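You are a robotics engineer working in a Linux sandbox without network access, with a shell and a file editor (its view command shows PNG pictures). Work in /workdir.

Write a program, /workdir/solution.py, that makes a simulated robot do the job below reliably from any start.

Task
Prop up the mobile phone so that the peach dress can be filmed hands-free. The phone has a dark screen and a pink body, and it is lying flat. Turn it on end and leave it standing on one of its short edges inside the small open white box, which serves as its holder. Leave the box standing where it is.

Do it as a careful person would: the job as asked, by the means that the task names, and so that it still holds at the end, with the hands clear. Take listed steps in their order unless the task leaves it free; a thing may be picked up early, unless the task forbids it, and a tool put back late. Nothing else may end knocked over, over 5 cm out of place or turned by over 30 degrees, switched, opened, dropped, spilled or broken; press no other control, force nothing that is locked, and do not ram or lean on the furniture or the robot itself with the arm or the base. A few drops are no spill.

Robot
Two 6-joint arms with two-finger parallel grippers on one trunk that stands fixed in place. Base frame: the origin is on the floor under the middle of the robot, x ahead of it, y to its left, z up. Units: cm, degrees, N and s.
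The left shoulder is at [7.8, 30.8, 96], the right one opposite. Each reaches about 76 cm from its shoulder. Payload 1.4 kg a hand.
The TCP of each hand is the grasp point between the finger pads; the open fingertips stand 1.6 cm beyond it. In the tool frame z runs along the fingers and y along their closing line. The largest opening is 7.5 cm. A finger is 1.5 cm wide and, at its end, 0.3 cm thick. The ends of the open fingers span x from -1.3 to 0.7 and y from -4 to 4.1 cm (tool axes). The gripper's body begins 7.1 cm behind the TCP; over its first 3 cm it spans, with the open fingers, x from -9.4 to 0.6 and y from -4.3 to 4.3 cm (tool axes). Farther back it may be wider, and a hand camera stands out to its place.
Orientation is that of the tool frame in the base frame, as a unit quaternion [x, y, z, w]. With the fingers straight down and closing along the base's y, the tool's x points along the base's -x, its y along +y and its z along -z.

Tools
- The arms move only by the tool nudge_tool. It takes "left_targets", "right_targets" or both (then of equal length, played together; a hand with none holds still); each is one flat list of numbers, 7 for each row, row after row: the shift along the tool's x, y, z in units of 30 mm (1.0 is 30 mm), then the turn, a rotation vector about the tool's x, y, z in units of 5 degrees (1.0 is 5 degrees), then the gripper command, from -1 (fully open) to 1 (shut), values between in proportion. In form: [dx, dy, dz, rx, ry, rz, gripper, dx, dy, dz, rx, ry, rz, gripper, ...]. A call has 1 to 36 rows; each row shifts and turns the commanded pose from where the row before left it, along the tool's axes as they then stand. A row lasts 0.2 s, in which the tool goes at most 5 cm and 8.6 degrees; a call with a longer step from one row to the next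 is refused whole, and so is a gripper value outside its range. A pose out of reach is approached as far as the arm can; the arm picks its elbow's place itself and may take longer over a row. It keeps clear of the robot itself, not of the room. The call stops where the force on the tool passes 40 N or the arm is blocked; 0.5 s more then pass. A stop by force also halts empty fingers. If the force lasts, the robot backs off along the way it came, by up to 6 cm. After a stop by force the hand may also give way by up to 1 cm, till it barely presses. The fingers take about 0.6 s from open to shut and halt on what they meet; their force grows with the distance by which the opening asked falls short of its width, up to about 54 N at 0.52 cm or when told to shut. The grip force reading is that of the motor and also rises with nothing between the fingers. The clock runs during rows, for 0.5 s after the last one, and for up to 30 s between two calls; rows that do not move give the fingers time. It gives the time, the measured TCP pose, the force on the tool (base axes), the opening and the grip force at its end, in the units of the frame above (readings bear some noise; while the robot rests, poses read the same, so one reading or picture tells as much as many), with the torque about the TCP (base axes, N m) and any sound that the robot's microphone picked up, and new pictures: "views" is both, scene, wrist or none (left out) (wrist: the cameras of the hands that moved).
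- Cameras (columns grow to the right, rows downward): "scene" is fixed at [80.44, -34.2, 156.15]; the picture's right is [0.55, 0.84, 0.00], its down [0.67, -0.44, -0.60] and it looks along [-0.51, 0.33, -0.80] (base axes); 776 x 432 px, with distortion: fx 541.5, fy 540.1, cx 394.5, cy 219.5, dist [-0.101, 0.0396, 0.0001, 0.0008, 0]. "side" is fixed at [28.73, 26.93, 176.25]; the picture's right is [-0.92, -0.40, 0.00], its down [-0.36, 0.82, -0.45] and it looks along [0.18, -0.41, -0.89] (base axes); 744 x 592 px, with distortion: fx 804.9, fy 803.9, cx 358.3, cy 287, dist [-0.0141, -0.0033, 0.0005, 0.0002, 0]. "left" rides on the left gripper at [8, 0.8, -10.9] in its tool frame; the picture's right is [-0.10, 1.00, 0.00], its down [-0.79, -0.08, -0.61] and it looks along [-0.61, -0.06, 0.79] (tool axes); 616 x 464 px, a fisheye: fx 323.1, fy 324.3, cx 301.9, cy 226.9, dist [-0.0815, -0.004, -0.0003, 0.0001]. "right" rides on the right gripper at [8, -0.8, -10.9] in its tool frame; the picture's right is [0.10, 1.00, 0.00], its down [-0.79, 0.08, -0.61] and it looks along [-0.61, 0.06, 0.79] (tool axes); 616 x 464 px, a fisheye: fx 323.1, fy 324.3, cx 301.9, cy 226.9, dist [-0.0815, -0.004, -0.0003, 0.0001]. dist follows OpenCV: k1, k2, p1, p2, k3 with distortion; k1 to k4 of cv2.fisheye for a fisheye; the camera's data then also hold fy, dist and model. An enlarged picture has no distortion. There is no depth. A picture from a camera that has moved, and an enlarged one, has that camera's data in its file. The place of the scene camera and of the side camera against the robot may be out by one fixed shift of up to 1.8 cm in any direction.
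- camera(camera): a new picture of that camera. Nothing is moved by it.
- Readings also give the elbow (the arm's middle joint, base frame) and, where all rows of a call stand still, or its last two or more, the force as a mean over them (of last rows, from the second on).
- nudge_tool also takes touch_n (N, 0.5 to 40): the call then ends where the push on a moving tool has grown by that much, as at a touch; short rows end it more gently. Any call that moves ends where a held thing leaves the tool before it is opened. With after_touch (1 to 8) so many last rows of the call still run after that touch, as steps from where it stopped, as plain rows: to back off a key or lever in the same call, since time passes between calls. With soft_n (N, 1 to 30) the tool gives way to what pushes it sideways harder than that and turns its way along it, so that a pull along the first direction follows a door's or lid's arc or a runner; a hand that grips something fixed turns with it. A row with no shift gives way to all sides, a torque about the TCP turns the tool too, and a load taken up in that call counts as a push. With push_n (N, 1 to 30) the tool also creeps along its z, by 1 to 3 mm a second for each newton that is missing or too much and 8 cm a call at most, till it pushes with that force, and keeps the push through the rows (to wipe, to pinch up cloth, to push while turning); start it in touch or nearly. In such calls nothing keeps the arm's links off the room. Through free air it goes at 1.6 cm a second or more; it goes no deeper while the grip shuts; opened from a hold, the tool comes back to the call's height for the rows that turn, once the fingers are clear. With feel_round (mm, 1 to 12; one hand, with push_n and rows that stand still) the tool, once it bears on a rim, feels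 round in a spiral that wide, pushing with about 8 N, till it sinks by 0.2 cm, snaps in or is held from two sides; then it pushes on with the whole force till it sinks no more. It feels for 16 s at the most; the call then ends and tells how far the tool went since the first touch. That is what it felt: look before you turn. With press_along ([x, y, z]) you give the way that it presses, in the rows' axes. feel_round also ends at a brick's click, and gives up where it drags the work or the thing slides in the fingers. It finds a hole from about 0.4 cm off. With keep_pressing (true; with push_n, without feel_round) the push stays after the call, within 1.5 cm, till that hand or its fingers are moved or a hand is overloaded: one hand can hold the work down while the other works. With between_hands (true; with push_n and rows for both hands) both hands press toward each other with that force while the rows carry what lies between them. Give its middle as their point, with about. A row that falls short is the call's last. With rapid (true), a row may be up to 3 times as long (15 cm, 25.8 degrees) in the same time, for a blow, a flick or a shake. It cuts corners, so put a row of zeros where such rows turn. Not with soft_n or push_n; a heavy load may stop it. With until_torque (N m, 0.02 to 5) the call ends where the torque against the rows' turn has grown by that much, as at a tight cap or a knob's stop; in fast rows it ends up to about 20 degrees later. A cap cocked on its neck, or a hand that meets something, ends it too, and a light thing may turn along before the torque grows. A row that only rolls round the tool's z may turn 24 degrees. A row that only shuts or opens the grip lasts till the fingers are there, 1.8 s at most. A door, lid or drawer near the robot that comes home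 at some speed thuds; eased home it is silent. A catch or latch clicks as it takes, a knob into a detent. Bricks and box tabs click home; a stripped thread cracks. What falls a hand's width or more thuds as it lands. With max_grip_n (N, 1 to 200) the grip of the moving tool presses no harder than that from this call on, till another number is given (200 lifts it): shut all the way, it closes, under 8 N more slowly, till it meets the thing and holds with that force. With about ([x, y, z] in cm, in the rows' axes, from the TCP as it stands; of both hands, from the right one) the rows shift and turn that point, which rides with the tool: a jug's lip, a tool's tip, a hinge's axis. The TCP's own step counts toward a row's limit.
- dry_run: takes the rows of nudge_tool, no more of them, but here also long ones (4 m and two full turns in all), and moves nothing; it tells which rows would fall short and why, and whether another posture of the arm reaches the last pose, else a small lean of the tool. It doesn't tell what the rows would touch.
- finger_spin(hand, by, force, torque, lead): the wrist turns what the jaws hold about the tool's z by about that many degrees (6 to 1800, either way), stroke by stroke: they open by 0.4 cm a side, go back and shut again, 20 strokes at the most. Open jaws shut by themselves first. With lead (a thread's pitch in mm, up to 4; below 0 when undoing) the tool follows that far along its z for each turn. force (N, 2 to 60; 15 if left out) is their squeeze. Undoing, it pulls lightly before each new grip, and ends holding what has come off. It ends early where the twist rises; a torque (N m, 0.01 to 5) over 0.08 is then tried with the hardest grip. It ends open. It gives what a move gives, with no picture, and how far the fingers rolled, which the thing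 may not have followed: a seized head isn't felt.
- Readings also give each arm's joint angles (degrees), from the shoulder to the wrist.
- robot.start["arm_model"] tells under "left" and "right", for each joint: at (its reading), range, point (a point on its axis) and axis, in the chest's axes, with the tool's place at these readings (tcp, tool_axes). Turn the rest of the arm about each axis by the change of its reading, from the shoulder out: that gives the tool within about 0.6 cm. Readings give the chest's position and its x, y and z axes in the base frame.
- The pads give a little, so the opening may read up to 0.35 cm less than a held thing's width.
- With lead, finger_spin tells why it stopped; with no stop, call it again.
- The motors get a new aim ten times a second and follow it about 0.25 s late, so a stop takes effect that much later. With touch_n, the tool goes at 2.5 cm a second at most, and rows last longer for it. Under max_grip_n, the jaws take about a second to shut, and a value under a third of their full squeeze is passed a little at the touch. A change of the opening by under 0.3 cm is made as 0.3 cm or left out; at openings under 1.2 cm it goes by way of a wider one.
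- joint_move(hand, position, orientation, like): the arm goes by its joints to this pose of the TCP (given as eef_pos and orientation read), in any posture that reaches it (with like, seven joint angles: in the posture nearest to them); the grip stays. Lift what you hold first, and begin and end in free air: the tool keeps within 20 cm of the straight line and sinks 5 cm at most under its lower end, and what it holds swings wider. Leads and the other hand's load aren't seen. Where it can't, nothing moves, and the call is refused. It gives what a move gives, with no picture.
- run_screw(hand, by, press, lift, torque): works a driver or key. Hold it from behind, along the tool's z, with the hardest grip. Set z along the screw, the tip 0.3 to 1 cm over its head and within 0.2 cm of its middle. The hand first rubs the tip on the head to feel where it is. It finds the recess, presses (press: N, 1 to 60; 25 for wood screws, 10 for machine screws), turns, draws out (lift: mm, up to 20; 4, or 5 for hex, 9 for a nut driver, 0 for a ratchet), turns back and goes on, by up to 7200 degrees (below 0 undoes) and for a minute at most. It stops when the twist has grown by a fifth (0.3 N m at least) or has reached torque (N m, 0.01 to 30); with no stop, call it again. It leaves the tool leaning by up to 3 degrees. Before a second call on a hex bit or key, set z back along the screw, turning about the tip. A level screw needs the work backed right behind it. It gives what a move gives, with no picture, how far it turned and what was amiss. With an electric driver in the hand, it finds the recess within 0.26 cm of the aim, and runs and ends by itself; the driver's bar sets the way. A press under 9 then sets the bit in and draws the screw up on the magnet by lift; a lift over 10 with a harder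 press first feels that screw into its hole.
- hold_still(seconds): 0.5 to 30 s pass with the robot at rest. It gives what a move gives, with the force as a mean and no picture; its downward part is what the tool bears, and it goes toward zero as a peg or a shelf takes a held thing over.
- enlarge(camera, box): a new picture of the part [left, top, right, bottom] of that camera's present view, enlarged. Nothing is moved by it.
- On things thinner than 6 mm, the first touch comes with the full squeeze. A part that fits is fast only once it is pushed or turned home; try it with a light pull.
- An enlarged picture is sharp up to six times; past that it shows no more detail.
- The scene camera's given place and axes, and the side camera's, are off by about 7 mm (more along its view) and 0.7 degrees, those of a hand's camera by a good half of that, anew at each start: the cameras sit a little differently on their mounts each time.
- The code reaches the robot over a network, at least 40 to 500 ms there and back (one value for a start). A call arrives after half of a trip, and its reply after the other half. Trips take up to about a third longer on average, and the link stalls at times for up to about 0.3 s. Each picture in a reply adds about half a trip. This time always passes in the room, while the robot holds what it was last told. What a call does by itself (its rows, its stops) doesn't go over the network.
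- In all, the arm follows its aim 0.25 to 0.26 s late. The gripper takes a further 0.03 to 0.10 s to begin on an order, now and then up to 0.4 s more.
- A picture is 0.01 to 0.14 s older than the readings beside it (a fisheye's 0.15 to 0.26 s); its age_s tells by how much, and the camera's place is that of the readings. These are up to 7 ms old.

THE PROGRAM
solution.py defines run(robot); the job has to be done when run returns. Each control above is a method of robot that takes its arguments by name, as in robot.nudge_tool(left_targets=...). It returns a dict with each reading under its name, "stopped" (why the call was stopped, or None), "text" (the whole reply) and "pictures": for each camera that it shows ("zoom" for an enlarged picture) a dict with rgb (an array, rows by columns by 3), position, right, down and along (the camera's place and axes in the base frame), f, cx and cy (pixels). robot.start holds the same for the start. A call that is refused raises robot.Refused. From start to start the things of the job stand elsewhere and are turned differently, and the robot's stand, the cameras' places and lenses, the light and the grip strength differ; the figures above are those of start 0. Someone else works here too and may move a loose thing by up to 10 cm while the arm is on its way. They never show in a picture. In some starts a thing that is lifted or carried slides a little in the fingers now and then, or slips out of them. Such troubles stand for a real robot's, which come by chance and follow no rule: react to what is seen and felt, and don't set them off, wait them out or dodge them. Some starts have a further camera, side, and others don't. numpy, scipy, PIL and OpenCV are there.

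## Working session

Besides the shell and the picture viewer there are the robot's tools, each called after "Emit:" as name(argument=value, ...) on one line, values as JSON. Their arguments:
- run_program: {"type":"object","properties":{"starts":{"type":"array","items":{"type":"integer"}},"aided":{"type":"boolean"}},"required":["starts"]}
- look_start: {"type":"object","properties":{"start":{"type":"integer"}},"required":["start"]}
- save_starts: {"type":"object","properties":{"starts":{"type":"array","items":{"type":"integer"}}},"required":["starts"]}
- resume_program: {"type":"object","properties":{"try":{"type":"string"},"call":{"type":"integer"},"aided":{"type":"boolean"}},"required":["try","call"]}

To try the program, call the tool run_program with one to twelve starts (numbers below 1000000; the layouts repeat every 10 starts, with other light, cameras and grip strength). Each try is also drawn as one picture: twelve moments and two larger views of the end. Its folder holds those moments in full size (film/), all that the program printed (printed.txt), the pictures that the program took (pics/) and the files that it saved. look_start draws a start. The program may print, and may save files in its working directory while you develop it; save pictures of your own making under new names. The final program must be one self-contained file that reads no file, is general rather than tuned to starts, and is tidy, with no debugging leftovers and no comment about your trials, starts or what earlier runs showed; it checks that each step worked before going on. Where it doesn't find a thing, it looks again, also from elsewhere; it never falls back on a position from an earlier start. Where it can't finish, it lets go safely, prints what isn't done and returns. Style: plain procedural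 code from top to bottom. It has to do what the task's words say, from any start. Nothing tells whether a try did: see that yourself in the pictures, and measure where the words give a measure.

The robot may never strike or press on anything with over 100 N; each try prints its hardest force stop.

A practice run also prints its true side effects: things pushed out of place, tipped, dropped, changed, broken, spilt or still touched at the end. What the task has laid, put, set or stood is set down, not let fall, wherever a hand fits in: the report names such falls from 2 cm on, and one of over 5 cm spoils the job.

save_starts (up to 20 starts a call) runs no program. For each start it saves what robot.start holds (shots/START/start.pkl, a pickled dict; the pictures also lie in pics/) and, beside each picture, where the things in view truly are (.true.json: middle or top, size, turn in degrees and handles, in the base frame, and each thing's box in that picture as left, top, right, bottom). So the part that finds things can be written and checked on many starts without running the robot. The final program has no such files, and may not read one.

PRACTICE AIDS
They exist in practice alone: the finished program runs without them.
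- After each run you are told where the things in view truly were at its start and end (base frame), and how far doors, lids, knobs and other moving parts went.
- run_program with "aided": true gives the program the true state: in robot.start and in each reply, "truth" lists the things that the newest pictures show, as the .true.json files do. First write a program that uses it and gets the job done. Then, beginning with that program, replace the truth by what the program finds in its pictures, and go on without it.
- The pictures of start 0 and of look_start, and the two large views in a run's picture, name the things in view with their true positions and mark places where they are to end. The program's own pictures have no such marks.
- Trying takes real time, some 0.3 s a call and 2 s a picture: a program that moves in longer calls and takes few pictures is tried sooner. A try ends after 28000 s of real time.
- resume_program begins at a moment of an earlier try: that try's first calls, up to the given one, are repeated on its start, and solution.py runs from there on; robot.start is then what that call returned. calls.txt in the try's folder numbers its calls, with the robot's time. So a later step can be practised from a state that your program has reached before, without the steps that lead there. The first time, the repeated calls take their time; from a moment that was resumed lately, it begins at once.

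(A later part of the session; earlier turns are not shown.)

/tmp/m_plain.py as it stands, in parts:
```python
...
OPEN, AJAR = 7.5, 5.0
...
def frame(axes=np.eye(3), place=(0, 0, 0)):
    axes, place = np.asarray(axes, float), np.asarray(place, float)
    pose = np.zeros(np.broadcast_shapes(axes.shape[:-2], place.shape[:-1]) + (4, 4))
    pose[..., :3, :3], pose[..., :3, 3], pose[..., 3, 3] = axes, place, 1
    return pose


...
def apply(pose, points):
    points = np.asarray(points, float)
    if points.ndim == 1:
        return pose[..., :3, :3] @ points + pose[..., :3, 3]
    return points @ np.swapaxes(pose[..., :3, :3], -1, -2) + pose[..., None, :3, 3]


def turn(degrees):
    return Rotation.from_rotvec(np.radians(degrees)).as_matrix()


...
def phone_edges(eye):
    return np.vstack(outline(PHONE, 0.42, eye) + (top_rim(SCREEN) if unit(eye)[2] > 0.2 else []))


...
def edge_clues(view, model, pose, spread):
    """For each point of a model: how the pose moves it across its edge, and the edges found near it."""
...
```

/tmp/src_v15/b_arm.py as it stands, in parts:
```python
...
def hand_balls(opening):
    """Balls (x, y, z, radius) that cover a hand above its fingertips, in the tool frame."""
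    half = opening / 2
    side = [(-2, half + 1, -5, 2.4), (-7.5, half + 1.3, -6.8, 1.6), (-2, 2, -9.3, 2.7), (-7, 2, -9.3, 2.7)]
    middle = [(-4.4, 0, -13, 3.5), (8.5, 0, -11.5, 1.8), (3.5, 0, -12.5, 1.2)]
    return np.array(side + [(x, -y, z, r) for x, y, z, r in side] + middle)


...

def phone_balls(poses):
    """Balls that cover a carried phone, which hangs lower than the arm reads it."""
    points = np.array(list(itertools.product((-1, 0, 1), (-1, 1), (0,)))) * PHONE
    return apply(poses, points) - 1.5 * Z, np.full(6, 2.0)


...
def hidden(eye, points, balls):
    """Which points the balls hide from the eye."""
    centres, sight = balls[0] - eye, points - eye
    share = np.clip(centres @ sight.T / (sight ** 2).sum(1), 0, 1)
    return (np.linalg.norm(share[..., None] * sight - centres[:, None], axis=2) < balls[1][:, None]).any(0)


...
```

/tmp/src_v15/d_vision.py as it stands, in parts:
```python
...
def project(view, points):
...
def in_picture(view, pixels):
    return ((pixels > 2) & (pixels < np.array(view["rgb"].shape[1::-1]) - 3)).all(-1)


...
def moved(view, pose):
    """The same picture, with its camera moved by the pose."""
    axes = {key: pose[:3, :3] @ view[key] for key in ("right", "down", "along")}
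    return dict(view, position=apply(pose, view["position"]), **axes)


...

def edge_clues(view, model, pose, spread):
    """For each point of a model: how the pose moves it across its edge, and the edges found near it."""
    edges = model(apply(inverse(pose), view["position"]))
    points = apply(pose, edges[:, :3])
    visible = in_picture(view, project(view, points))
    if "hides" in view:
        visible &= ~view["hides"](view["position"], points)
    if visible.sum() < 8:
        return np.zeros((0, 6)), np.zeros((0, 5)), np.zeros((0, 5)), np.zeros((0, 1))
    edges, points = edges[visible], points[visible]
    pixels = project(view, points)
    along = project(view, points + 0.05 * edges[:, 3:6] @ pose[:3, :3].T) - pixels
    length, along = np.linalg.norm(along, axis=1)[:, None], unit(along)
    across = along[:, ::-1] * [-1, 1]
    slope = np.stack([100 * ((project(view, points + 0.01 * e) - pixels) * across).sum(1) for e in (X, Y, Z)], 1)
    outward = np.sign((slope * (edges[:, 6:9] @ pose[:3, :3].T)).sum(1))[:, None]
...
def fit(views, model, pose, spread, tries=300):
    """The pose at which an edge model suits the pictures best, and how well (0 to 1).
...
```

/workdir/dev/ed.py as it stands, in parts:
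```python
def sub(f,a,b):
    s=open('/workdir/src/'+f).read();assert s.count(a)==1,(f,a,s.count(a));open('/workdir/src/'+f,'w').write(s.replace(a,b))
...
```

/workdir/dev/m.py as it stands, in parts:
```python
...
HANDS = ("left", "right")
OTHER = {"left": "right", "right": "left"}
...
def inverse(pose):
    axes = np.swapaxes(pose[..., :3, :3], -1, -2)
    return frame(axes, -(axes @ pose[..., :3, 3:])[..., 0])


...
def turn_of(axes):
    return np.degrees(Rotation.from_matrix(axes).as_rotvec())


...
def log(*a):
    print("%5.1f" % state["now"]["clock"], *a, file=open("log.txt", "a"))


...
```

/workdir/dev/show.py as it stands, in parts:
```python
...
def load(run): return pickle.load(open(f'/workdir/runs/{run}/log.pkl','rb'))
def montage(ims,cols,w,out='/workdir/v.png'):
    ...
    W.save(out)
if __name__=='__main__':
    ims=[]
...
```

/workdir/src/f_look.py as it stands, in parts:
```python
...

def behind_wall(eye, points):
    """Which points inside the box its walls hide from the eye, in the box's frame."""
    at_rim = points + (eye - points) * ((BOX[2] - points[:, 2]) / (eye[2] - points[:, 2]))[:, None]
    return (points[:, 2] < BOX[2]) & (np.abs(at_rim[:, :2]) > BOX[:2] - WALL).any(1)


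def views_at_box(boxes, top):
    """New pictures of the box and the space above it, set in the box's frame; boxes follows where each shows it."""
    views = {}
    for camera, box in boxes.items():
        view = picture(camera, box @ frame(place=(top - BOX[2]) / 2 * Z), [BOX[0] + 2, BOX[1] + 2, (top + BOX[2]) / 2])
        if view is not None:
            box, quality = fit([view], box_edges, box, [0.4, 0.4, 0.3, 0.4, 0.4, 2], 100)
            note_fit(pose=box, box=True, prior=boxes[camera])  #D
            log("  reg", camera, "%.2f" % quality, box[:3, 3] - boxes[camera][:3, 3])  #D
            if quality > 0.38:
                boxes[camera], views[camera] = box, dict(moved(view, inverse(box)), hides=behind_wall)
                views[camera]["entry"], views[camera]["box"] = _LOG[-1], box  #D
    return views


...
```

View /workdir/v.png

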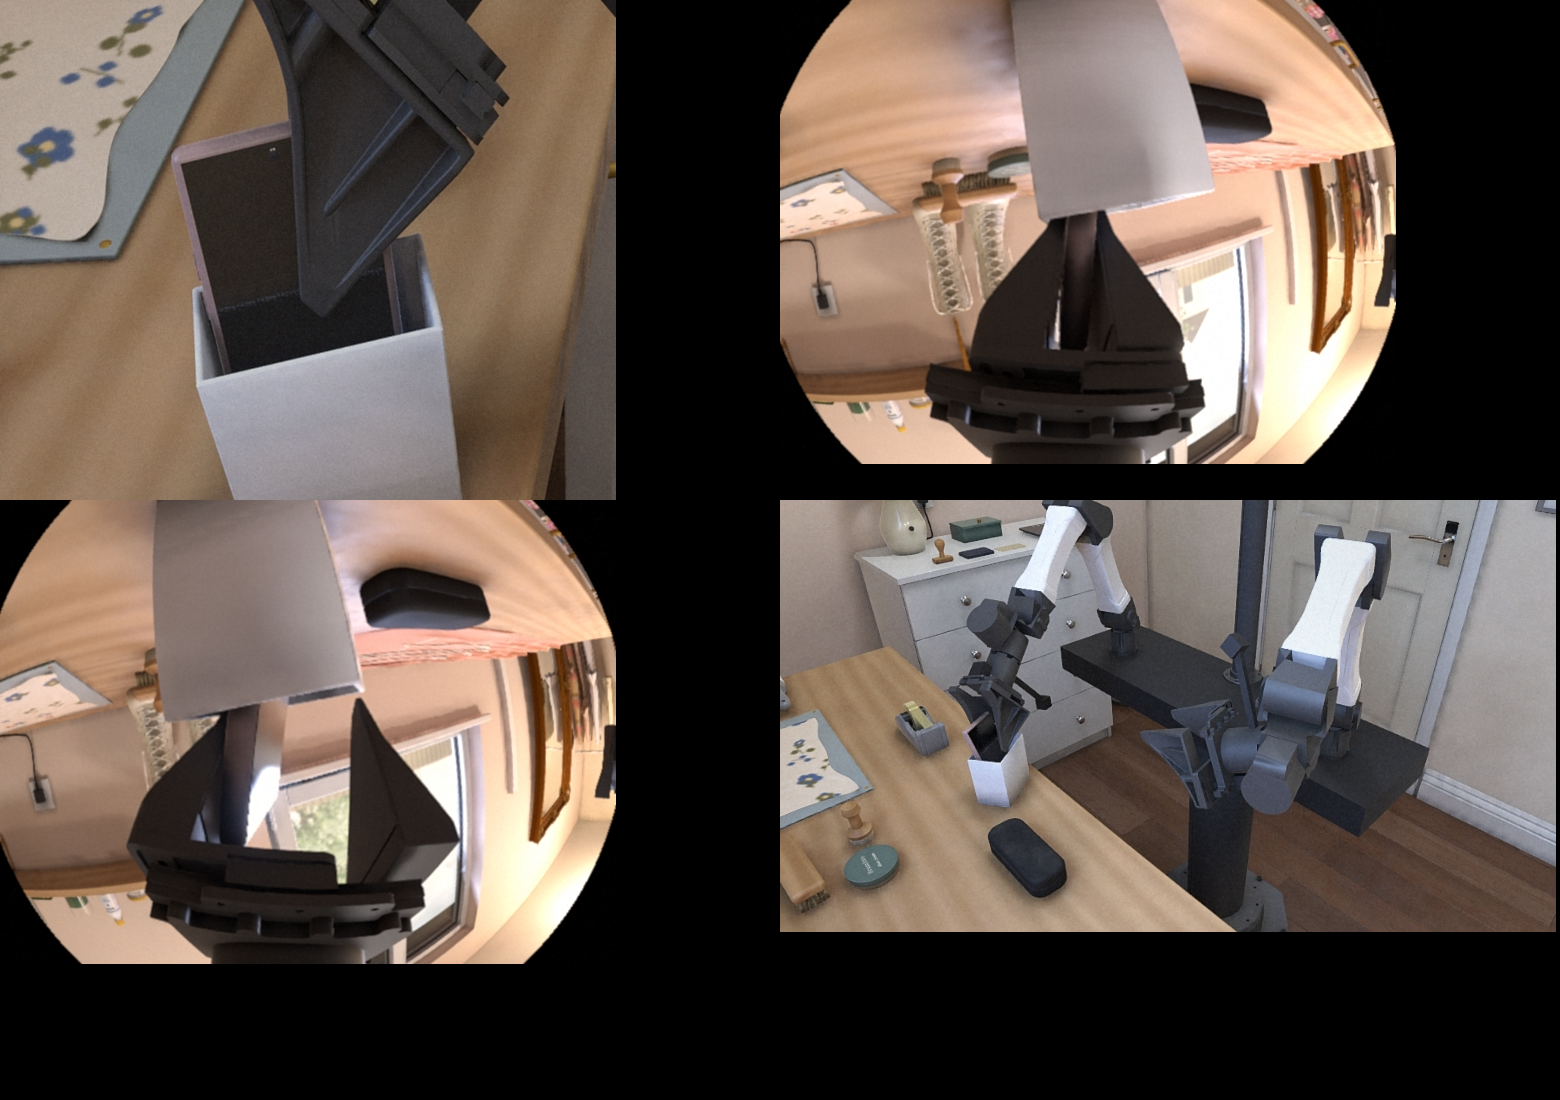

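```bash
cd /workdir/dev && python3 - <<'E'
import pickle
for r in ('023_start24','023_start34'):
    L=pickle.load(open(f'/workdir/runs/{r}/log.pkl','rb'))
    print([(e['n'],e['cam'],round(e['clock'])) for e in L if 50<e['clock']<107])
E
```

```text
[(19, 'left', 59), (20, 'right', 70), (21, 'right', 70), (22, 'left', 70), (23, 'right', 74), (24, 'right', 74), (25, 'left', 74), (26, 'right', 79), (27, 'right', 79), (28, 'right', 84), (29, 'right', 90), (30, 'scene', 95), (31, 'side', 95), (32, 'scene', 95), (33, 'side', 95), (34, 'left', 106), (35, 'scene', 106), (36, 'side', 106), (37, 'left', 106)]
[(20, 'left', 54), (21, 'right', 64), (22, 'right', 64), (23, 'left', 64), (24, 'right', 68), (25, 'right', 68), (26, 'left', 68), (27, 'right', 72), (28, 'right', 72), (29, 'scene', 82), (30, 'side', 82), (31, 'scene', 82), (32, 'side', 82), (33, 'left', 82), (34, 'left', 89), (35, 'right', 98), (36, 'right', 98), (37, 'right', 102)]
```

```bash
cd /workdir/dev && python3 show.py 4 390 023_start24:21,24,27,28,29 023_start34:22,25,28
```

```text
(no output)
```

View /workdir/v.png

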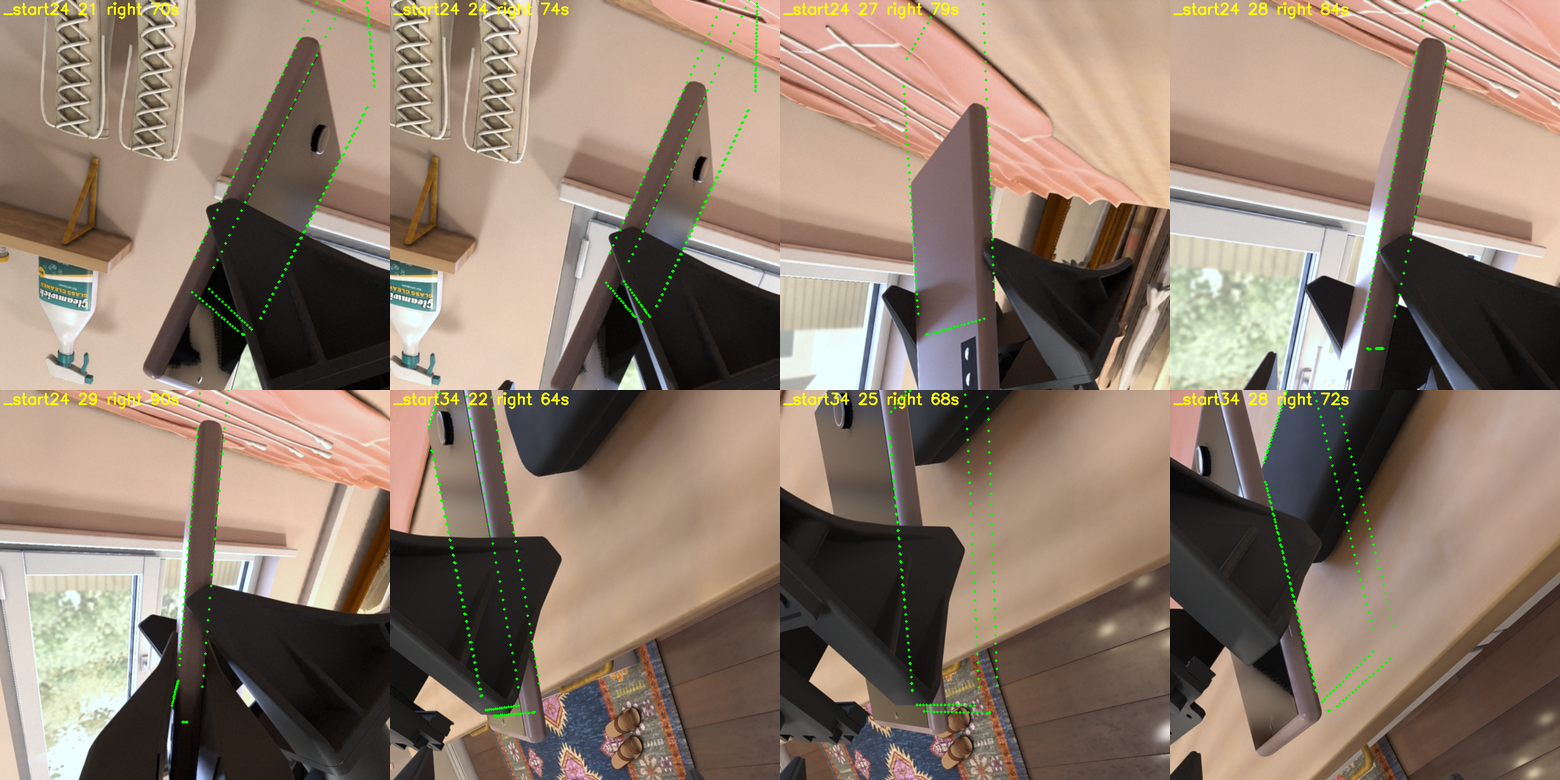

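```bash
cd /workdir/dev && cat > peekdata.py <<'E'
import glob,pickle
from m import *
D=[]
for f in sorted(glob.glob('/workdir/runs/0[12][0-9]_start*/log.pkl')):
    run=f.split('/')[-2]
    if not ('017'<=run[:3]<='099') : continue
    L=pickle.load(open(f,'rb'))
    for a,e,nx in zip(L,L[1:],L[2:]):
        c=e['cam']
        if c in HANDS and a['cam']==c and not a.get('fits') and e.get('fits') and 'guess' in e['fits'][0] and e['grasps'][OTHER[c]] is not None and e['grasps'][c] is None and not e['fits'][0].get('box') and 'gains' in e:
            f0=e['fits'][0]
            D.append(dict(run=run,n=e['n'],view=dict(e['pic'],rgb=(e['pic']['rgb']*e['gains']).astype(np.float32)),guess=f0['guess'],pose=f0['pose'],grasp=e['grasps'][OTHER[c]],cam=c))
pickle.dump(D,open('/tmp/peek.pkl','wb'));print(len(D))
for d in D:
    c=inverse(d['guess'])@d['pose'];print(d['run'],d['n'],'world',d['pose'][:3,3]-d['guess'][:3,3],'own',c[:3,3],turn_of(c[:3,:3]).round(1))
E
python3 peekdata.py | awk 'NR%2==1' | cut -c1-110
```

```text
65
017_start31 20 world [ 0.83 -0.56 -1.16] own [-0.75  0.19 -1.32] [-2.   0.6  5.5]
017_start34 22 world [-1.    1.22  1.36] own [ 1.63 -0.81  1.01] [-0.7  1.3  0.9]
017_start35 21 world [-0.24  0.16  0.12] own [ 0.04 -0.19  0.24] [ 0.6  3.3 -0. ]
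017_start37 44 world [-0.05  0.21 -0.09] own [-0.19 -0.11  0.08] [-3.   0.8  3.3]
017_start39 20 world [-0.65  0.49 -0.16] own [ 0.73 -0.35 -0.13] [-0.4 -3.4  1.3]
017_start41 23 world [ 0.56 -0.7  -1.05] own [-0.32  0.1  -1.34] [-1.9  0.3  5.5]
019_start11 40 world [ 0.81 -0.73 -0.97] own [-0.37  0.54 -1.3 ] [-2.6 -1.   5. ]
019_start14 57 world [-0.65  0.58  3.4 ] own [1.51 0.02 3.16] [-1.1 10.8  0.9]
019_start15 44 world [-0.63 -0.25 -0.26] own [ 0.4   0.39 -0.47] [-1.3 -0.8  0.8]
019_start17 41 world [-0.55  0.87  0.54] own [-0.66 -0.37  0.89] [-2.   2.7  3.3]
019_start19 41 world [0.06 0.43 1.04] own [0.25 0.31 1.06] [-1.   0.3  1.6]
020_start1 23 world [ 0.53 -0.53 -1.19] own [-0.51 -0.06 -1.3 ] [-1.9  0.   5.4]
020_start4 20 world [-0.8   0.65  3.4 ] own [ 1.71 -0.34  3.1 ] [-0.8 11.3  1.4]
020_start6 20 world [-0.41  0.37  1.28] own [0.61 0.36 1.2 ] [ 0.7 -2.5  1.1]
020_start8 22 world [ 0.95 -1.33 -1.22] own [-0.39  0.57 -1.92] [-0.7 -3.3  5.8]
021_start44 43 world [ 1.52  0.68 -0.22] own [-0.49  1.6   0.04] [-16.5   1.6   0.6]
021_start44 51 world [-0.39  0.52  3.39] own [3.23 0.15 1.21] [  2.   -3.4 -10.4]
021_start46 20 world [-0.42  0.34  1.48] own [0.62 0.53 1.35] [ 0.3 -2.6  1.6]
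021_start48 20 world [ 1.6  -1.6  -1.36] own [-0.32  1.07 -2.4 ] [-0.6 -3.   5.8]
021_start50 21 world [-0.17  1.01  1.78] own [0.14 0.59 1.96] [-4.6  1.3  1.6]
021_start52 22 world [-1.    0.42  0.29] own [ 0.14 -0.89  0.67] [-2.   2.3  1.5]
022_start0 247 world [-0.37  2.15  2.33] own [1.47 1.36 2.48] [-0.3 17.2 -0.4]
022_start13 24 world [ 0.72  0.22 -0.14] own [-0.55 -0.5   0.21] [-0.2  6.6 -0.6]
022_start13 36 world [ 0.76  0.09 -0.58] own [-0.81 -0.4  -0.3 ] [-0.8  8.3 -3.3]
022_start16 22 world [-0.07  2.13  0.71] own [ 1.43 -1.73 -0.12] [-1.5  4.   2.4]
022_start16 28 world [-0.49  0.06  0.58] own [0.64 0.18 0.36] [ 0.2  5.2 -1.9]
022_start6 26 world [-0.77  0.65  0.71] own [ 1.17 -0.07  0.4 ] [-0.7  2.4 -0.7]
023_start13 21 world [ 0.24  0.45 -1.14] own [-0.54 -0.49 -1.02] [-0.7 -5.2 -2.1]
023_start24 24 world [ 0.03  2.58 -0.8 ] own [-0.84  0.75  2.45] [ 1.1 11.3 -6. ]
023_start26 20 world [0.35 0.42 1.58] own [ 0.08 -0.17  1.66] [-2.9  6.7  1.8]
023_start34 25 world [-0.61  0.52  0.58] own [ 0.82 -0.33  0.44] [-2.9  4.6  3.1]
023_start34 36 world [-1.13  0.23  4.21] own [1.91 0.37 3.9 ] [-0.6  9.9  0.3]
```

```bash
cd /workdir/dev && python3 - <<'E'
from ed import *
sub('d_vision.py','''    edges = model(apply(inverse(pose), view["position"]))
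    points = apply(pose, edges[:, :3])
    visible = in_picture(view, project(view, points))
    if "hides" in view:
        visible &= ~view["hides"](view["position"], points)
''','''    eye = apply(inverse(pose), view["position"])
    edges = model(eye)
    points = apply(pose, edges[:, :3])
    visible = in_picture(view, project(view, points))
    if view.get("at_box"):
        visible &= ~behind_wall(view["position"], points)
    if view.get("grasp") is not None:
        visible &= ~hidden(eye, edges[:, :3], gripping_balls(view["grasp"]))
''')
s=open('/workdir/src/f_look.py').read()
i=s.index('def behind_wall');j=s.index('def views_at_box');fn=s[i:j]
open('/workdir/src/f_look.py','w').write((s[:i]+s[j:]).replace('hides=behind_wall','at_box=True'))
sub('d_vision.py','def edge_clues',fn+'def edge_clues')
sub('b_arm.py','def phone_balls','''def gripping_balls(grasp):
    """Balls that cover a hand and its fingers, in the frame of the phone that it holds by its width."""
    finger = [(-0.2, 0.2, 0.9, 0.8), (-0.8, 0.4, -0.5, 1.3), (-1.6, 0.7, -2.4, 2), (-5, 1, -4.8, 1.8)]
    balls = np.vstack([hand_balls(OPEN)] + [(x, side * (y + OPEN / 2), z, r) for x, y, z, r in finger for side in (1, -1)])
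    return apply(grasp, balls[:, :3]), balls[:, 3]


def phone_balls''')
E
cd ..; ./build.sh; cd dev; cat > peekgt.py <<'E'
from show import *
import time
D=pickle.load(open('/tmp/peek.pkl','rb'));k=int(sys.argv[1])
r=np.random.default_rng(0);out={}
for i,d in list(enumerate(D))[k::2]:
    v=dict(moved(d['view'],inverse(d['guess'])),grasp=d['grasp']);c0=inverse(d['guess'])@d['pose']
    res=[fit([v],phone_edges,c0,[.3,.3,.3,1,1,1],30)]
    for s in range(24):
        st=frame(turn(r.normal(size=3)*5),r.normal(size=3)*2.2)
        p,q=fit([v],phone_edges,st,[1.5,1.5,1.5,5,5,5],100)
        p,q=fit([v],phone_edges,p,[2,.5,.5,2,2,2],40)
        res.append((p,q))
    p,q=max(res,key=lambda x:x[1]);e=lambda a:np.linalg.norm(apply(a,5*X)-apply(p,5*X))
    wrong=max([b for a,b in res if e(a)>1.2]+[0])
    out[i]=(p,q);print(i,d['run'],d['n'],'q %.2f'%q,'best wrong %.2f'%wrong,'logged err %.1f q %.2f'%(e(c0),res[0][1]),'hits',sum(e(a)<.7 for a,b in res),p[:3,3],turn_of(p[:3,:3]).round(),flush=True)
pickle.dump(out,open(f'/tmp/gt{k}.pkl','wb'))
E
export OMP_NUM_THREADS=1; time (python3 peekgt.py 0 > /tmp/g0.txt & python3 peekgt.py 1 > /tmp/g1.txt; wait); cat /tmp/g?.txt | sort -n | cut -c1-125
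```

```text
1154 /workdir/final.py
0 017_start24 22 q 0.42 best wrong 0.26 logged err 0.0 q 0.42 hits 9 [ 1.94 -0.04  3.53] [-2. 10.  2.]
1 017_start31 20 q 0.41 best wrong 0.11 logged err 0.0 q 0.41 hits 22 [-0.74  0.2  -1.32] [-2.  0.  5.]
2 017_start33 22 q 0.36 best wrong 0.27 logged err 0.0 q 0.36 hits 13 [ 0.64  0.85 -0.61] [-3. -0.  1.]
3 017_start34 22 q 0.40 best wrong 0.27 logged err 1.5 q 0.20 hits 1 [1.38 0.31 2.75] [-1. 11.  1.]
4 017_start34 25 q 0.43 best wrong 0.41 logged err 1.3 q 0.41 hits 1 [ 1.64 -1.15  2.4 ] [-4.  9.  2.]
5 017_start35 21 q 0.55 best wrong 0.42 logged err 1.4 q 0.41 hits 1 [-0.4  -0.62 -0.88] [-22.   4.   6.]
6 017_start36 38 q 0.43 best wrong 0.31 logged err 0.0 q 0.43 hits 12 [4.22 0.59 1.46] [-2. -2.  0.]
7 017_start37 44 q 0.37 best wrong 0.28 logged err 0.2 q 0.37 hits 18 [-0.24  0.06 -0.02] [-3.  1.  4.]
8 017_start38 21 q 0.39 best wrong 0.30 logged err 0.0 q 0.39 hits 18 [-0.94  0.91 -2.2 ] [ 0. -3.  6.]
9 017_start39 20 q 0.45 best wrong 0.32 logged err 0.0 q 0.45 hits 14 [ 0.73 -0.36 -0.14] [-0. -3.  1.]
10 017_start40 20 q 0.41 best wrong 0.30 logged err 0.0 q 0.41 hits 19 [-0.11  0.54  1.78] [-5.  1.  2.]
11 017_start41 23 q 0.34 best wrong 0.15 logged err 0.1 q 0.34 hits 18 [-0.35  0.14 -1.37] [-2.  0.  6.]
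12 017_start42 23 q 0.56 best wrong 0.37 logged err 3.2 q 0.37 hits 1 [-0.36 -2.94  0.36] [-29.   1.   2.]
13 019_start11 40 q 0.36 best wrong 0.25 logged err 0.0 q 0.36 hits 21 [-0.37  0.54 -1.3 ] [-3. -1.  5.]
14 019_start13 46 q 0.38 best wrong 0.28 logged err 0.0 q 0.38 hits 19 [-0.03  0.97 -0.39] [-3. -0.  1.]
15 019_start14 57 q 0.46 best wrong 0.21 logged err 0.0 q 0.46 hits 10 [1.51 0.02 3.16] [-1. 11.  1.]
16 019_start14 61 q 0.43 best wrong 0.14 logged err 0.0 q 0.43 hits 5 [1.82 0.25 3.68] [-2.  9.  0.]
17 019_start15 44 q 0.43 best wrong 0.25 logged err 0.0 q 0.43 hits 20 [ 0.4   0.38 -0.47] [-1. -1.  1.]
18 019_start16 43 q 0.35 best wrong 0.17 logged err 0.0 q 0.35 hits 16 [0.16 0.95 1.86] [-3. -1. -1.]
19 019_start17 41 q 0.38 best wrong 0.35 logged err 0.3 q 0.38 hits 5 [-0.75 -0.1   0.78] [-2.  3.  3.]
20 019_start18 48 q 0.37 best wrong 0.24 logged err 0.0 q 0.36 hits 19 [-0.29  0.71 -1.89] [-2. -4.  6.]
21 019_start19 41 q 0.30 best wrong 0.21 logged err 0.2 q 0.29 hits 14 [0.21 0.43 1.  ] [-1.  0.  2.]
22 020_start0 83 q 0.45 best wrong 0.22 logged err 0.0 q 0.45 hits 15 [0.06 0.67 1.48] [-7. -0.  2.]
23 020_start1 23 q 0.34 best wrong 0.22 logged err 0.0 q 0.34 hits 12 [-0.52 -0.05 -1.31] [-2.  0.  5.]
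24 020_start3 21 q 0.34 best wrong 0.23 logged err 0.0 q 0.34 hits 10 [ 0.55  0.53 -0.58] [-2. -0.  2.]
25 020_start4 20 q 0.48 best wrong 0.19 logged err 0.0 q 0.48 hits 7 [ 1.71 -0.34  3.1 ] [-1. 11.  1.]
26 020_start5 21 q 0.57 best wrong 0.54 logged err 1.4 q 0.40 hits 1 [-0.7  -1.28 -0.62] [-24.   6.   9.]
27 020_start6 20 q 0.44 best wrong 0.34 logged err 0.0 q 0.44 hits 8 [0.61 0.37 1.2 ] [ 1. -3.  1.]
28 020_start7 19 q 0.37 best wrong 0.28 logged err 0.0 q 0.37 hits 16 [-0.32  0.2   0.02] [-2.  1.  3.]
29 020_start8 22 q 0.37 best wrong 0.25 logged err 0.7 q 0.37 hits 18 [-0.56  1.16 -2.3 ] [ 0. -4.  5.]
30 021_start43 22 q 0.34 best wrong 0.25 logged err 0.0 q 0.34 hits 15 [ 0.74  0.75 -0.7 ] [-3. -1.  1.]
31 021_start44 43 q 0.49 best wrong 0.48 logged err 3.0 q 0.39 hits 1 [2.26 0.75 0.26] [-17.   1.  -2.]
32 021_start44 47 q 0.56 best wrong 0.49 logged err 3.4 q 0.40 hits 1 [ 3.13 -1.83  0.45] [-17.   2.  -1.]
33 021_start44 51 q 0.54 best wrong 0.49 logged err 0.0 q 0.54 hits 6 [3.23 0.14 1.21] [  2.  -3. -10.]
34 021_start45 22 q 0.39 best wrong 0.36 logged err 1.5 q 0.36 hits 1 [-0.13 -1.04 -0.5 ] [-25.   3.  -0.]
35 021_start46 20 q 0.38 best wrong 0.34 logged err 0.0 q 0.38 hits 12 [0.62 0.53 1.35] [ 0. -3.  2.]
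36 021_start47 21 q 0.36 best wrong 0.24 logged err 0.1 q 0.36 hits 14 [-0.3  -0.2   0.12] [-2.  1.  3.]
37 021_start48 20 q 0.39 best wrong 0.28 logged err 0.0 q 0.39 hits 17 [-0.32  1.04 -2.39] [-1. -3.  6.]
38 021_start49 21 q 0.43 best wrong 0.24 logged err 0.0 q 0.43 hits 17 [ 0.81 -0.39 -0.14] [-1. -3.  2.]
39 021_start50 21 q 0.40 best wrong 0.34 logged err 2.4 q 0.34 hits 1 [-1.18 -0.79 -1.2 ] [ -5. -20.   4.]
40 021_start51 20 q 0.33 best wrong 0.20 logged err 0.0 q 0.33 hits 12 [-0.37 -0.09 -1.37] [-2.  0.  6.]
41 021_start52 22 q 0.50 best wrong 0.37 logged err 1.6 q 0.37 hits 3 [-0.64 -0.47 -0.66] [-21.   2.   3.]
42 022_start0 244 q 0.31 best wrong 0.23 logged err 0.6 q 0.08 hits 4 [1.2  0.36 3.03] [ 0. 19. -1.]
43 022_start0 247 q 0.50 best wrong 0.45 logged err 0.0 q 0.50 hits 5 [1.47 1.36 2.48] [-0. 17. -0.]
44 022_start13 20 q 0.36 best wrong 0.25 logged err 0.1 q 0.36 hits 12 [-0.47 -0.57  0.29] [-1.  8. -3.]
45 022_start13 24 q 0.34 best wrong 0.30 logged err 0.1 q 0.33 hits 10 [-0.55 -0.44  0.24] [-0.  7. -0.]
46 022_start13 28 q 0.34 best wrong 0.26 logged err 2.1 q 0.26 hits 4 [-0.54 -0.24  0.24] [ 0.  7. -3.]
47 022_start13 36 q 0.35 best wrong 0.25 logged err 0.0 q 0.35 hits 5 [-0.81 -0.41 -0.31] [-1.  8. -3.]
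48 022_start14 21 q 0.38 best wrong 0.31 logged err 1.8 q 0.28 hits 4 [3.3  0.46 2.89] [ 4. 10. -6.]
49 022_start16 22 q 0.29 best wrong 0.29 logged err 2.7 q 0.26 hits 4 [0.71 0.62 1.05] [-2.  4.  2.]
50 022_start16 25 q 0.34 best wrong 0.32 logged err 0.2 q 0.34 hits 5 [ 0.87 -0.89 -0.04] [-1.  5. -0.]
51 022_start16 28 q 0.36 best wrong 0.24 logged err 0.0 q 0.36 hits 13 [0.64 0.16 0.35] [ 0.  5. -2.]
52 022_start4 21 q 0.44 best wrong 0.37 logged err 7.1 q 0.26 hits 1 [ 0.51  5.09 -1.61] [-26.  11.   4.]
53 022_start6 26 q 0.31 best wrong 0.23 logged err 0.0 q 0.31 hits 3 [ 1.17 -0.06  0.4 ] [-1.  2. -1.]
54 023_start0 20 q 0.46 best wrong 0.34 logged err 0.2 q 0.44 hits 13 [ 0.39 -0.24  2.2 ] [-2.  4.  2.]
55 023_start13 21 q 0.40 best wrong 0.22 logged err 0.1 q 0.39 hits 9 [-0.55 -0.58 -1.05] [-1. -5. -2.]
56 023_start24 21 q 0.37 best wrong 0.26 logged err 4.2 q 0.19 hits 3 [ 4.45 -1.05  2.  ] [-0. 12. -6.]
57 023_start24 24 q 0.42 best wrong 0.41 logged err 8.2 q 0.17 hits 1 [ 4.27  4.58 -1.88] [-19.  14.   3.]
58 023_start24 27 q 0.46 best wrong 0.23 logged err 4.3 q 0.21 hits 1 [4.55 1.68 1.54] [ -0.   9. -10.]
59 023_start26 20 q 0.41 best wrong 0.35 logged err 1.1 q 0.29 hits 1 [ 0.25 -0.23 -1.92] [ -1. -22.   0.]
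60 023_start34 22 q 0.25 best wrong 0.24 logged err 2.9 q 0.24 hits 1 [ 2.46 -2.96  2.98] [-5. 10. -0.]
61 023_start34 25 q 0.43 best wrong 0.32 logged err 3.1 q 0.08 hits 2 [1.71 0.06 3.85] [-1. 10.  2.]
62 023_start34 28 q 0.18 best wrong 0.18 logged err 4.8 q 0.08 hits 1 [ 1.24 -3.71  1.93] [ 2.  8. -0.]
63 023_start34 36 q 0.38 best wrong 0.38 logged err 2.8 q 0.38 hits 1 [ 2.7  -2.52  1.69] [18.  8. 10.]
64 023_start8 21 q 0.40 best wrong 0.37 logged err 0.0 q 0.40 hits 4 [-1.99 -0.9  -0.98] [4. 8. 1.]
real	0m52.972s
user	1m39.145s
sys	0m0.546s
```

```bash
cd /workdir/dev && cat > peekb.py <<'E'
from show import *
import time
def fit2(views, model, pose, spread, stages, total=None, seed=0):
    random, spread = np.random.default_rng(seed), np.array(spread, float)
    total=np.zeros(6) if total is None else total
    for count, size in stages:
        clues = [edge_clues(view, model, pose, spread * size) for view in views]
        effect, offset, weight, worth = (np.vstack(part) for part in zip(*clues))
        if len(effect) < 25:
            return pose, 0.0, -99
        guesses = random.normal(size=(count, 6)) * size
        guesses[0] = 0
        widest = max(1.5, 0.3 * np.sqrt((effect ** 2).sum(1).mean()))
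        effect = effect / size
        products = (effect[:, :, None] * effect[:, None]).reshape(-1, 36)
        for width in np.geomspace(widest, 1.0, 12):
            share = weight * np.exp(-0.5 * ((offset - (guesses @ effect.T)[..., None]) / width) ** 2)
            share *= 0.25 * worth / width ** 2 / (0.15 + share.sum(2, keepdims=True))
            normal = (share.sum(2) @ products).reshape(-1, 6, 6) + np.eye(6)
            guesses = np.linalg.solve(normal, ((share * offset).sum(2) @ effect - total)[..., None])[..., 0]
        match = (weight * np.exp(-0.5 * ((offset - (guesses @ effect.T)[..., None]) / 1.5) ** 2)).max(2) @ worth[:, 0]
        sc=match - ((guesses + total) ** 2).sum(1);best = np.argmax(sc)
        total, step = total + guesses[best], guesses[best] * spread
        pose = frame(turn(step[3:]) @ pose[:3, :3], pose[:3, 3] + step[:3])
    return pose, match[best] / worth.sum(), sc[best]
FINE=[(60,.4),(10,.15),(1,.04)]
if __name__=='__main__':
    D=pickle.load(open('/tmp/peek.pkl','rb'));k=int(sys.argv[1]);r=np.random.default_rng(0);out={};S=np.array([2.5]*3+[7]*3)
    for i,d in list(enumerate(D))[k::2]:
        v=dict(moved(d['view'],inverse(d['guess'])),grasp=d['grasp']);c0=inverse(d['guess'])@d['pose']
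        res=[fit2([v],phone_edges,c0,S,FINE[1:],np.r_[c0[:3,3],turn_of(c0[:3,:3])]/S)]
        for s in range(30):
            t=r.normal(size=6)*.8
            res.append(fit2([v],phone_edges,frame(turn(t[3:]*7),t[:3]*2.5),S,[(100,.6),(60,.6)]+FINE,t,s))
        p,q,sc=max(res,key=lambda x:x[2]);e=lambda a:np.linalg.norm(apply(a,5*X)-apply(p,5*X))
        wrong=max([(c,b) for a,b,c in res if e(a)>1.2]+[(0,0)])
        out[i]=(p,q);print(i,d['run'],d['n'],'q %.2f s %.0f'%(q,sc),'wrong s %.0f q %.2f'%wrong,'logged err %.1f s %.0f'%(e(c0),res[0][2]),'hits',sum(e(a)<.7 for a,b,c in res),p[:3,3].round(1),turn_of(p[:3,:3]).round(),flush=True)
    pickle.dump(out,open(f'/tmp/gt{k}.pkl','wb'))
E
export OMP_NUM_THREADS=1; time (python3 peekb.py 0 > /tmp/g0.txt & python3 peekb.py 1 > /tmp/g1.txt; wait); cat /tmp/g?.txt | sort -n | awk '$15>0.4 || $7-$10<4' | cut -c1-125
```

```text
3 017_start34 22 q 0.42 s 20 wrong s 13 q 0.24 logged err 1.7 s 13 hits 24 [1.3 0.4 2.8] [-1. 11.  1.]
31 021_start44 43 q 0.38 s 40 wrong s 24 q 0.51 logged err 4.7 s 17 hits 4 [ 3.  -0.3  1.8] [ 4. -1. -6.]
32 021_start44 47 q 0.31 s 35 wrong s 29 q 0.57 logged err 4.2 s 19 hits 2 [ 3.2 -1.8  1.5] [ 2. -0. -7.]
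36 021_start47 21 q 0.35 s 42 wrong s 0 q 0.00 logged err 0.5 s 42 hits 31 [-0.4  0.2 -0.1] [-1.  0.  3.]
42 022_start0 244 q 0.32 s 36 wrong s 12 q 0.40 logged err 0.6 s 10 hits 17 [1.2 0.4 3. ] [ 0. 19. -1.]
46 022_start13 28 q 0.33 s 24 wrong s 24 q 0.26 logged err 2.1 s 24 hits 17 [-0.5 -0.2  0.3] [ 0.  7. -3.]
48 022_start14 21 q 0.38 s 48 wrong s 39 q 0.31 logged err 1.8 s 33 hits 23 [3.3 0.5 2.9] [ 4. 10. -6.]
49 022_start16 22 q 0.26 s 23 wrong s 23 q 0.31 logged err 0.4 s 23 hits 3 [ 1.4 -1.9 -0.2] [-2.  5.  0.]
52 022_start4 21 q 0.36 s 46 wrong s 37 q 0.29 logged err 1.3 s 43 hits 24 [3.3 0.6 2.4] [ 4.  8. -6.]
56 023_start24 21 q 0.37 s 42 wrong s 34 q 0.29 logged err 4.2 s 18 hits 9 [ 4.4 -1.   2. ] [-0. 12. -6.]
57 023_start24 24 q 0.34 s 36 wrong s 24 q 0.22 logged err 5.5 s 16 hits 2 [ 4.5 -0.3  1.5] [ 0. 11. -7.]
58 023_start24 27 q 0.46 s 25 wrong s 15 q 0.21 logged err 4.3 s 15 hits 1 [4.5 1.7 1.6] [ -0.   9. -10.]
59 023_start26 20 q 0.33 s 17 wrong s 16 q 0.31 logged err 1.5 s 15 hits 12 [-0.9 -1.3  0.9] [-3.  4.  2.]
60 023_start34 22 q 0.38 s 25 wrong s 18 q 0.24 logged err 1.5 s 19 hits 13 [2.  0.3 4. ] [-2. 10.  1.]
61 023_start34 25 q 0.43 s 21 wrong s 20 q 0.31 logged err 3.1 s 3 hits 20 [1.7 0.1 3.9] [-1. 10.  2.]
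62 023_start34 28 q 0.40 s 30 wrong s 25 q 0.32 logged err 4.8 s 6 hits 14 [2.3 0.2 3.8] [-2.  8.  1.]
real	1m1.803s
user	1m56.946s
sys	0m0.651s
```

```bash
cd /workdir/dev && cat > peekshow.py <<'E'
from show import *
D=pickle.load(open('/tmp/peek.pkl','rb'));G={**pickle.load(open('/tmp/gt0.pkl','rb')),**pickle.load(open('/tmp/gt1.pkl','rb'))}
ims=[]
for i in map(int,sys.argv[1].split(',')):
    d=D[i];v=moved(d['view'],inverse(d['guess']));img=np.clip(v['rgb'],0,255).astype(np.uint8).copy();p=G[i][0]
    eye=apply(inverse(p),v['position']);E=phone_edges(eye);h=hidden(eye,E[:,:3],gripping_balls(d['grasp']))
    for u,hh in zip(project(v,apply(p,E[:,:3])),h): cv2.circle(img,tuple(int(x) for x in np.clip(u,-1e4,1e4)),3,(255,0,0) if hh else (0,255,0),-1)
    cv2.putText(img,'%d'%i,(5,30),0,1,(255,255,0),2);ims.append(img)
montage(ims,5,310)
E
python3 peekshow.py 3,31,32,42,46,48,49,52,56,57,58,59,60,61,62
```

```text
(no output)
```

View /workdir/v.png

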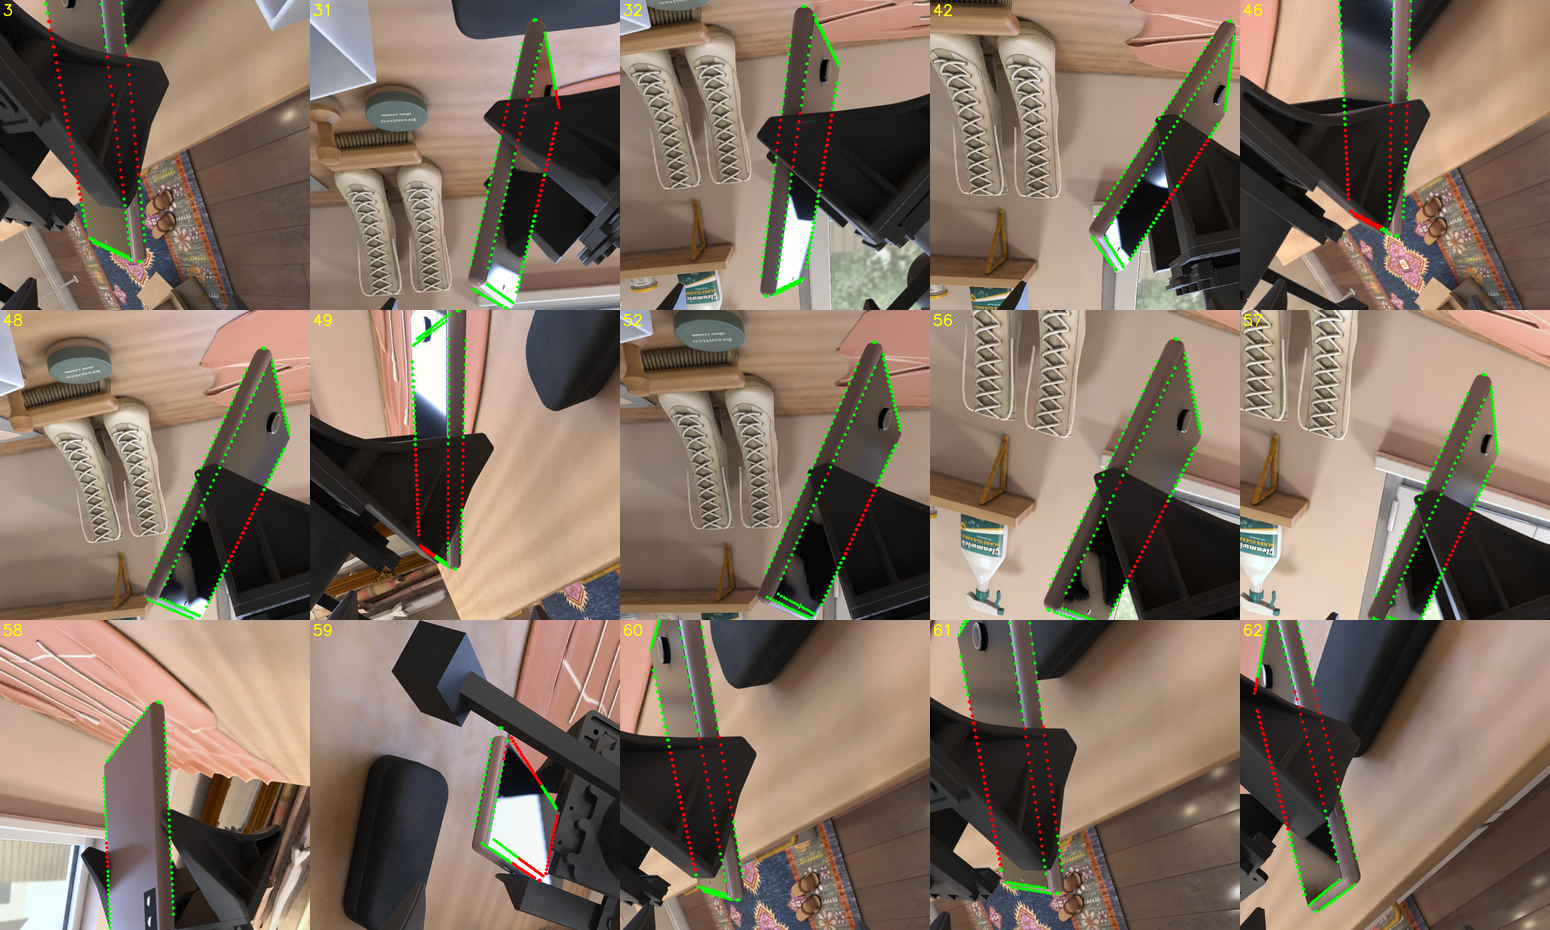

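```bash
cd /workdir/dev && cat > peekb2.py <<'E'
from peekb import *
D=pickle.load(open('/tmp/peek.pkl','rb'));G={**pickle.load(open('/tmp/gt0.pkl','rb')),**pickle.load(open('/tmp/gt1.pkl','rb'))}
def multi(v,S,starts,stages):
    S=np.array(S,float)
    return max((fit2([v],phone_edges,frame(place=np.array(s)*S[:3]),S,stages,np.r_[s,0,0,0.]) for s in starts),key=lambda x:x[2])
O=[(0,0,0)];AX=O+[(1.2,0,0),(-1.2,0,0)];A7=O+[tuple(1.2*s*e) for e in np.eye(3) for s in(1,-1)];A9=O+[(x,0,z) for x in(-1.2,0,1.2) for z in (-1.2,0,1.2) if x or z]
W=[2.5]*3+[7]*3
V={'now':lambda v:multi(dict(v,grasp=None),[2]*3+[5]*3,O,[(300,1)]+FINE),
 'mask':lambda v:multi(v,W,O,[(300,1)]+FINE),
 '2r':lambda v:multi(v,W,O,[(300,1),(300,1)]+FINE),
 'x3':lambda v:multi(v,W,AX,[(300,1)]+FINE),
 'a7':lambda v:multi(v,W,A7,[(150,1),(30,.4)]+FINE[1:]),
 'a7s':lambda v:multi(v,W,A7,[(150,.7),(30,.4)]+FINE[1:]),
 'a9s':lambda v:multi(v,W,A9,[(120,.7),(30,.4)]+FINE[1:]),
 'x3r':lambda v:multi(v,W,AX,[(150,1),(150,.7)]+FINE),
 }
for name in sys.argv[1].split(','):
    r=np.random.default_rng(1);real=[];pert=[];t=time.time()
    for i,d in enumerate(D):
        if i in (49,59): continue
        gt=d['guess']@G[i][0]
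        for k in range(3):
            g=d['guess'] if k==0 else gt@frame(turn(r.normal(size=3)*5),r.normal(size=3)*[2.2,1.2,2])
            p,q,s=V[name](dict(moved(d['view'],inverse(g)),grasp=d['grasp']))
            (pert if k else real).append((np.linalg.norm(apply(g@p,5*X)-apply(gt,5*X)),q,i))
    A=np.array(real+pert);ok=A[:,0]<1
    print(name,'real bad',[(i,round(float(e),1),round(float(q),2)) for e,q,i in real if e>1],'pert bad %d/%d'%(sum(e>1 for e,q,i in pert),len(pert)),'q ok min %.2f'%A[ok,1].min(),'q bad',np.sort(A[~ok,1]).round(2)[-8:],'t %.2f'%((time.time()-t)/len(A)),flush=True)
E
export OMP_NUM_THREADS=1; time (python3 peekb2.py now,2r,a7,a9s > /tmp/g0.txt & python3 peekb2.py mask,x3,a7s,x3r > /tmp/g1.txt; wait); cat /tmp/g?.txt
```

```text
now real bad [(31, 4.5, 0.36), (32, 4.4, 0.4), (46, 2.5, 0.17), (48, 1.8, 0.25), (56, 4.2, 0.2), (57, 5.5, 0.16), (58, 4.3, 0.22), (60, 1.5, 0.17), (61, 3.1, 0.07), (62, 4.8, 0.12)] pert bad 32/126 q ok min 0.15 q bad [0.26 0.3  0.36 0.4  0.4  0.41 0.45 0.47] t 0.10
2r real bad [(31, 4.3, 0.39), (46, 2.0, 0.25), (57, 5.6, 0.16), (58, 4.4, 0.21)] pert bad 26/126 q ok min 0.29 q bad [0.29 0.38 0.39 0.39 0.42 0.42 0.49 0.56] t 0.12
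a7 real bad [(32, 2.1, 0.49), (42, 1.0, 0.29), (57, 3.5, 0.2), (58, 4.2, 0.22)] pert bad 14/126 q ok min 0.27 q bad [0.26 0.26 0.29 0.29 0.39 0.49 0.52 0.58] t 0.31
a9s real bad [(32, 1.8, 0.53), (57, 3.9, 0.19), (58, 4.4, 0.21)] pert bad 10/126 q ok min 0.19 q bad [0.22 0.23 0.23 0.24 0.25 0.25 0.26 0.53] t 0.37
mask real bad [(16, 4.4, 0.11), (31, 4.5, 0.37), (32, 4.5, 0.38), (52, 3.2, 0.24), (56, 4.9, 0.2), (57, 5.6, 0.16), (58, 4.3, 0.22), (60, 1.5, 0.21), (61, 3.1, 0.11), (62, 3.6, 0.12), (63, 2.6, 0.38)] pert bad 31/126 q ok min 0.29 q bad [0.37 0.38 0.38 0.4  0.42 0.42 0.5  0.56] t 0.08
x3 real bad [(32, 3.4, 0.44), (57, 5.6, 0.16), (58, 4.2, 0.22)] pert bad 18/126 q ok min 0.29 q bad [0.24 0.24 0.26 0.29 0.42 0.44 0.55 0.56] t 0.22
a7s real bad [(32, 2.3, 0.49), (42, 1.3, 0.26), (57, 3.5, 0.19), (58, 4.1, 0.22)] pert bad 14/126 q ok min 0.27 q bad [0.24 0.25 0.26 0.26 0.39 0.49 0.56 0.58] t 0.33
x3r real bad [(57, 4.1, 0.19), (58, 4.3, 0.22)] pert bad 15/126 q ok min 0.26 q bad [0.24 0.24 0.26 0.29 0.41 0.42 0.56 0.58] t 0.24
real	2m50.166s
user	5m31.368s
sys	0m1.980s
```

```bash
cd /workdir/dev && python3 - <<'E'
s=open('peekb2.py').read()
s=s.replace(" }\nfor name",""" 'g15':lambda v:multi(v,W,[(x,0,z) for x in(0,-.9,.9,-1.8,1.8) for z in (0,-1.1,1.1)],[(100,1),(20,.4)]+FINE[1:]),
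 'g15s':lambda v:multi(v,W,[(x,0,z) for x in(0,-.9,.9,-1.8,1.8) for z in (0,-1.1,1.1)],[(100,.6),(20,.4)]+FINE[1:]),
 'g25s':lambda v:multi(v,W,[(x,0,z) for x in(0,-.9,.9,-1.8,1.8) for z in (0,-.8,.8,-1.6,1.6)],[(60,.5),(20,.4)]+FINE[1:]),
 'r30':lambda v:max((fit2([v],phone_edges,frame(turn(t[3:]*7),t[:3]*2.5),W,[(60,.5),(20,.4)]+FINE[1:],t) for t in np.random.default_rng(0).normal(size=(30,6))*[1,.5,1,.5,.8,.6]),key=lambda x:x[2]),
 }
for name""")
open('peekb2.py','w').write(s)
E
export OMP_NUM_THREADS=1; time (python3 peekb2.py g15,g25s > /tmp/g0.txt & python3 peekb2.py g15s,r30 > /tmp/g1.txt; wait); cat /tmp/g?.txt
```

```text
g15 real bad [(46, 1.1, 0.31)] pert bad 11/126 q ok min 0.29 q bad [0.23 0.24 0.25 0.27 0.27 0.31 0.35 0.57] t 0.57
g25s real bad [(58, 1.7, 0.33)] pert bad 7/126 q ok min 0.29 q bad [0.22 0.22 0.23 0.25 0.26 0.29 0.33 0.4 ] t 0.80
g15s real bad [] pert bad 9/126 q ok min 0.23 q bad [0.18 0.23 0.23 0.24 0.24 0.26 0.29 0.4 ] t 0.53
r30 real bad [(46, 1.2, 0.3)] pert bad 5/126 q ok min 0.28 q bad [0.2  0.22 0.26 0.27 0.29 0.3 ] t 0.96
real	4m41.937s
user	8m57.515s
sys	0m0.807s
```

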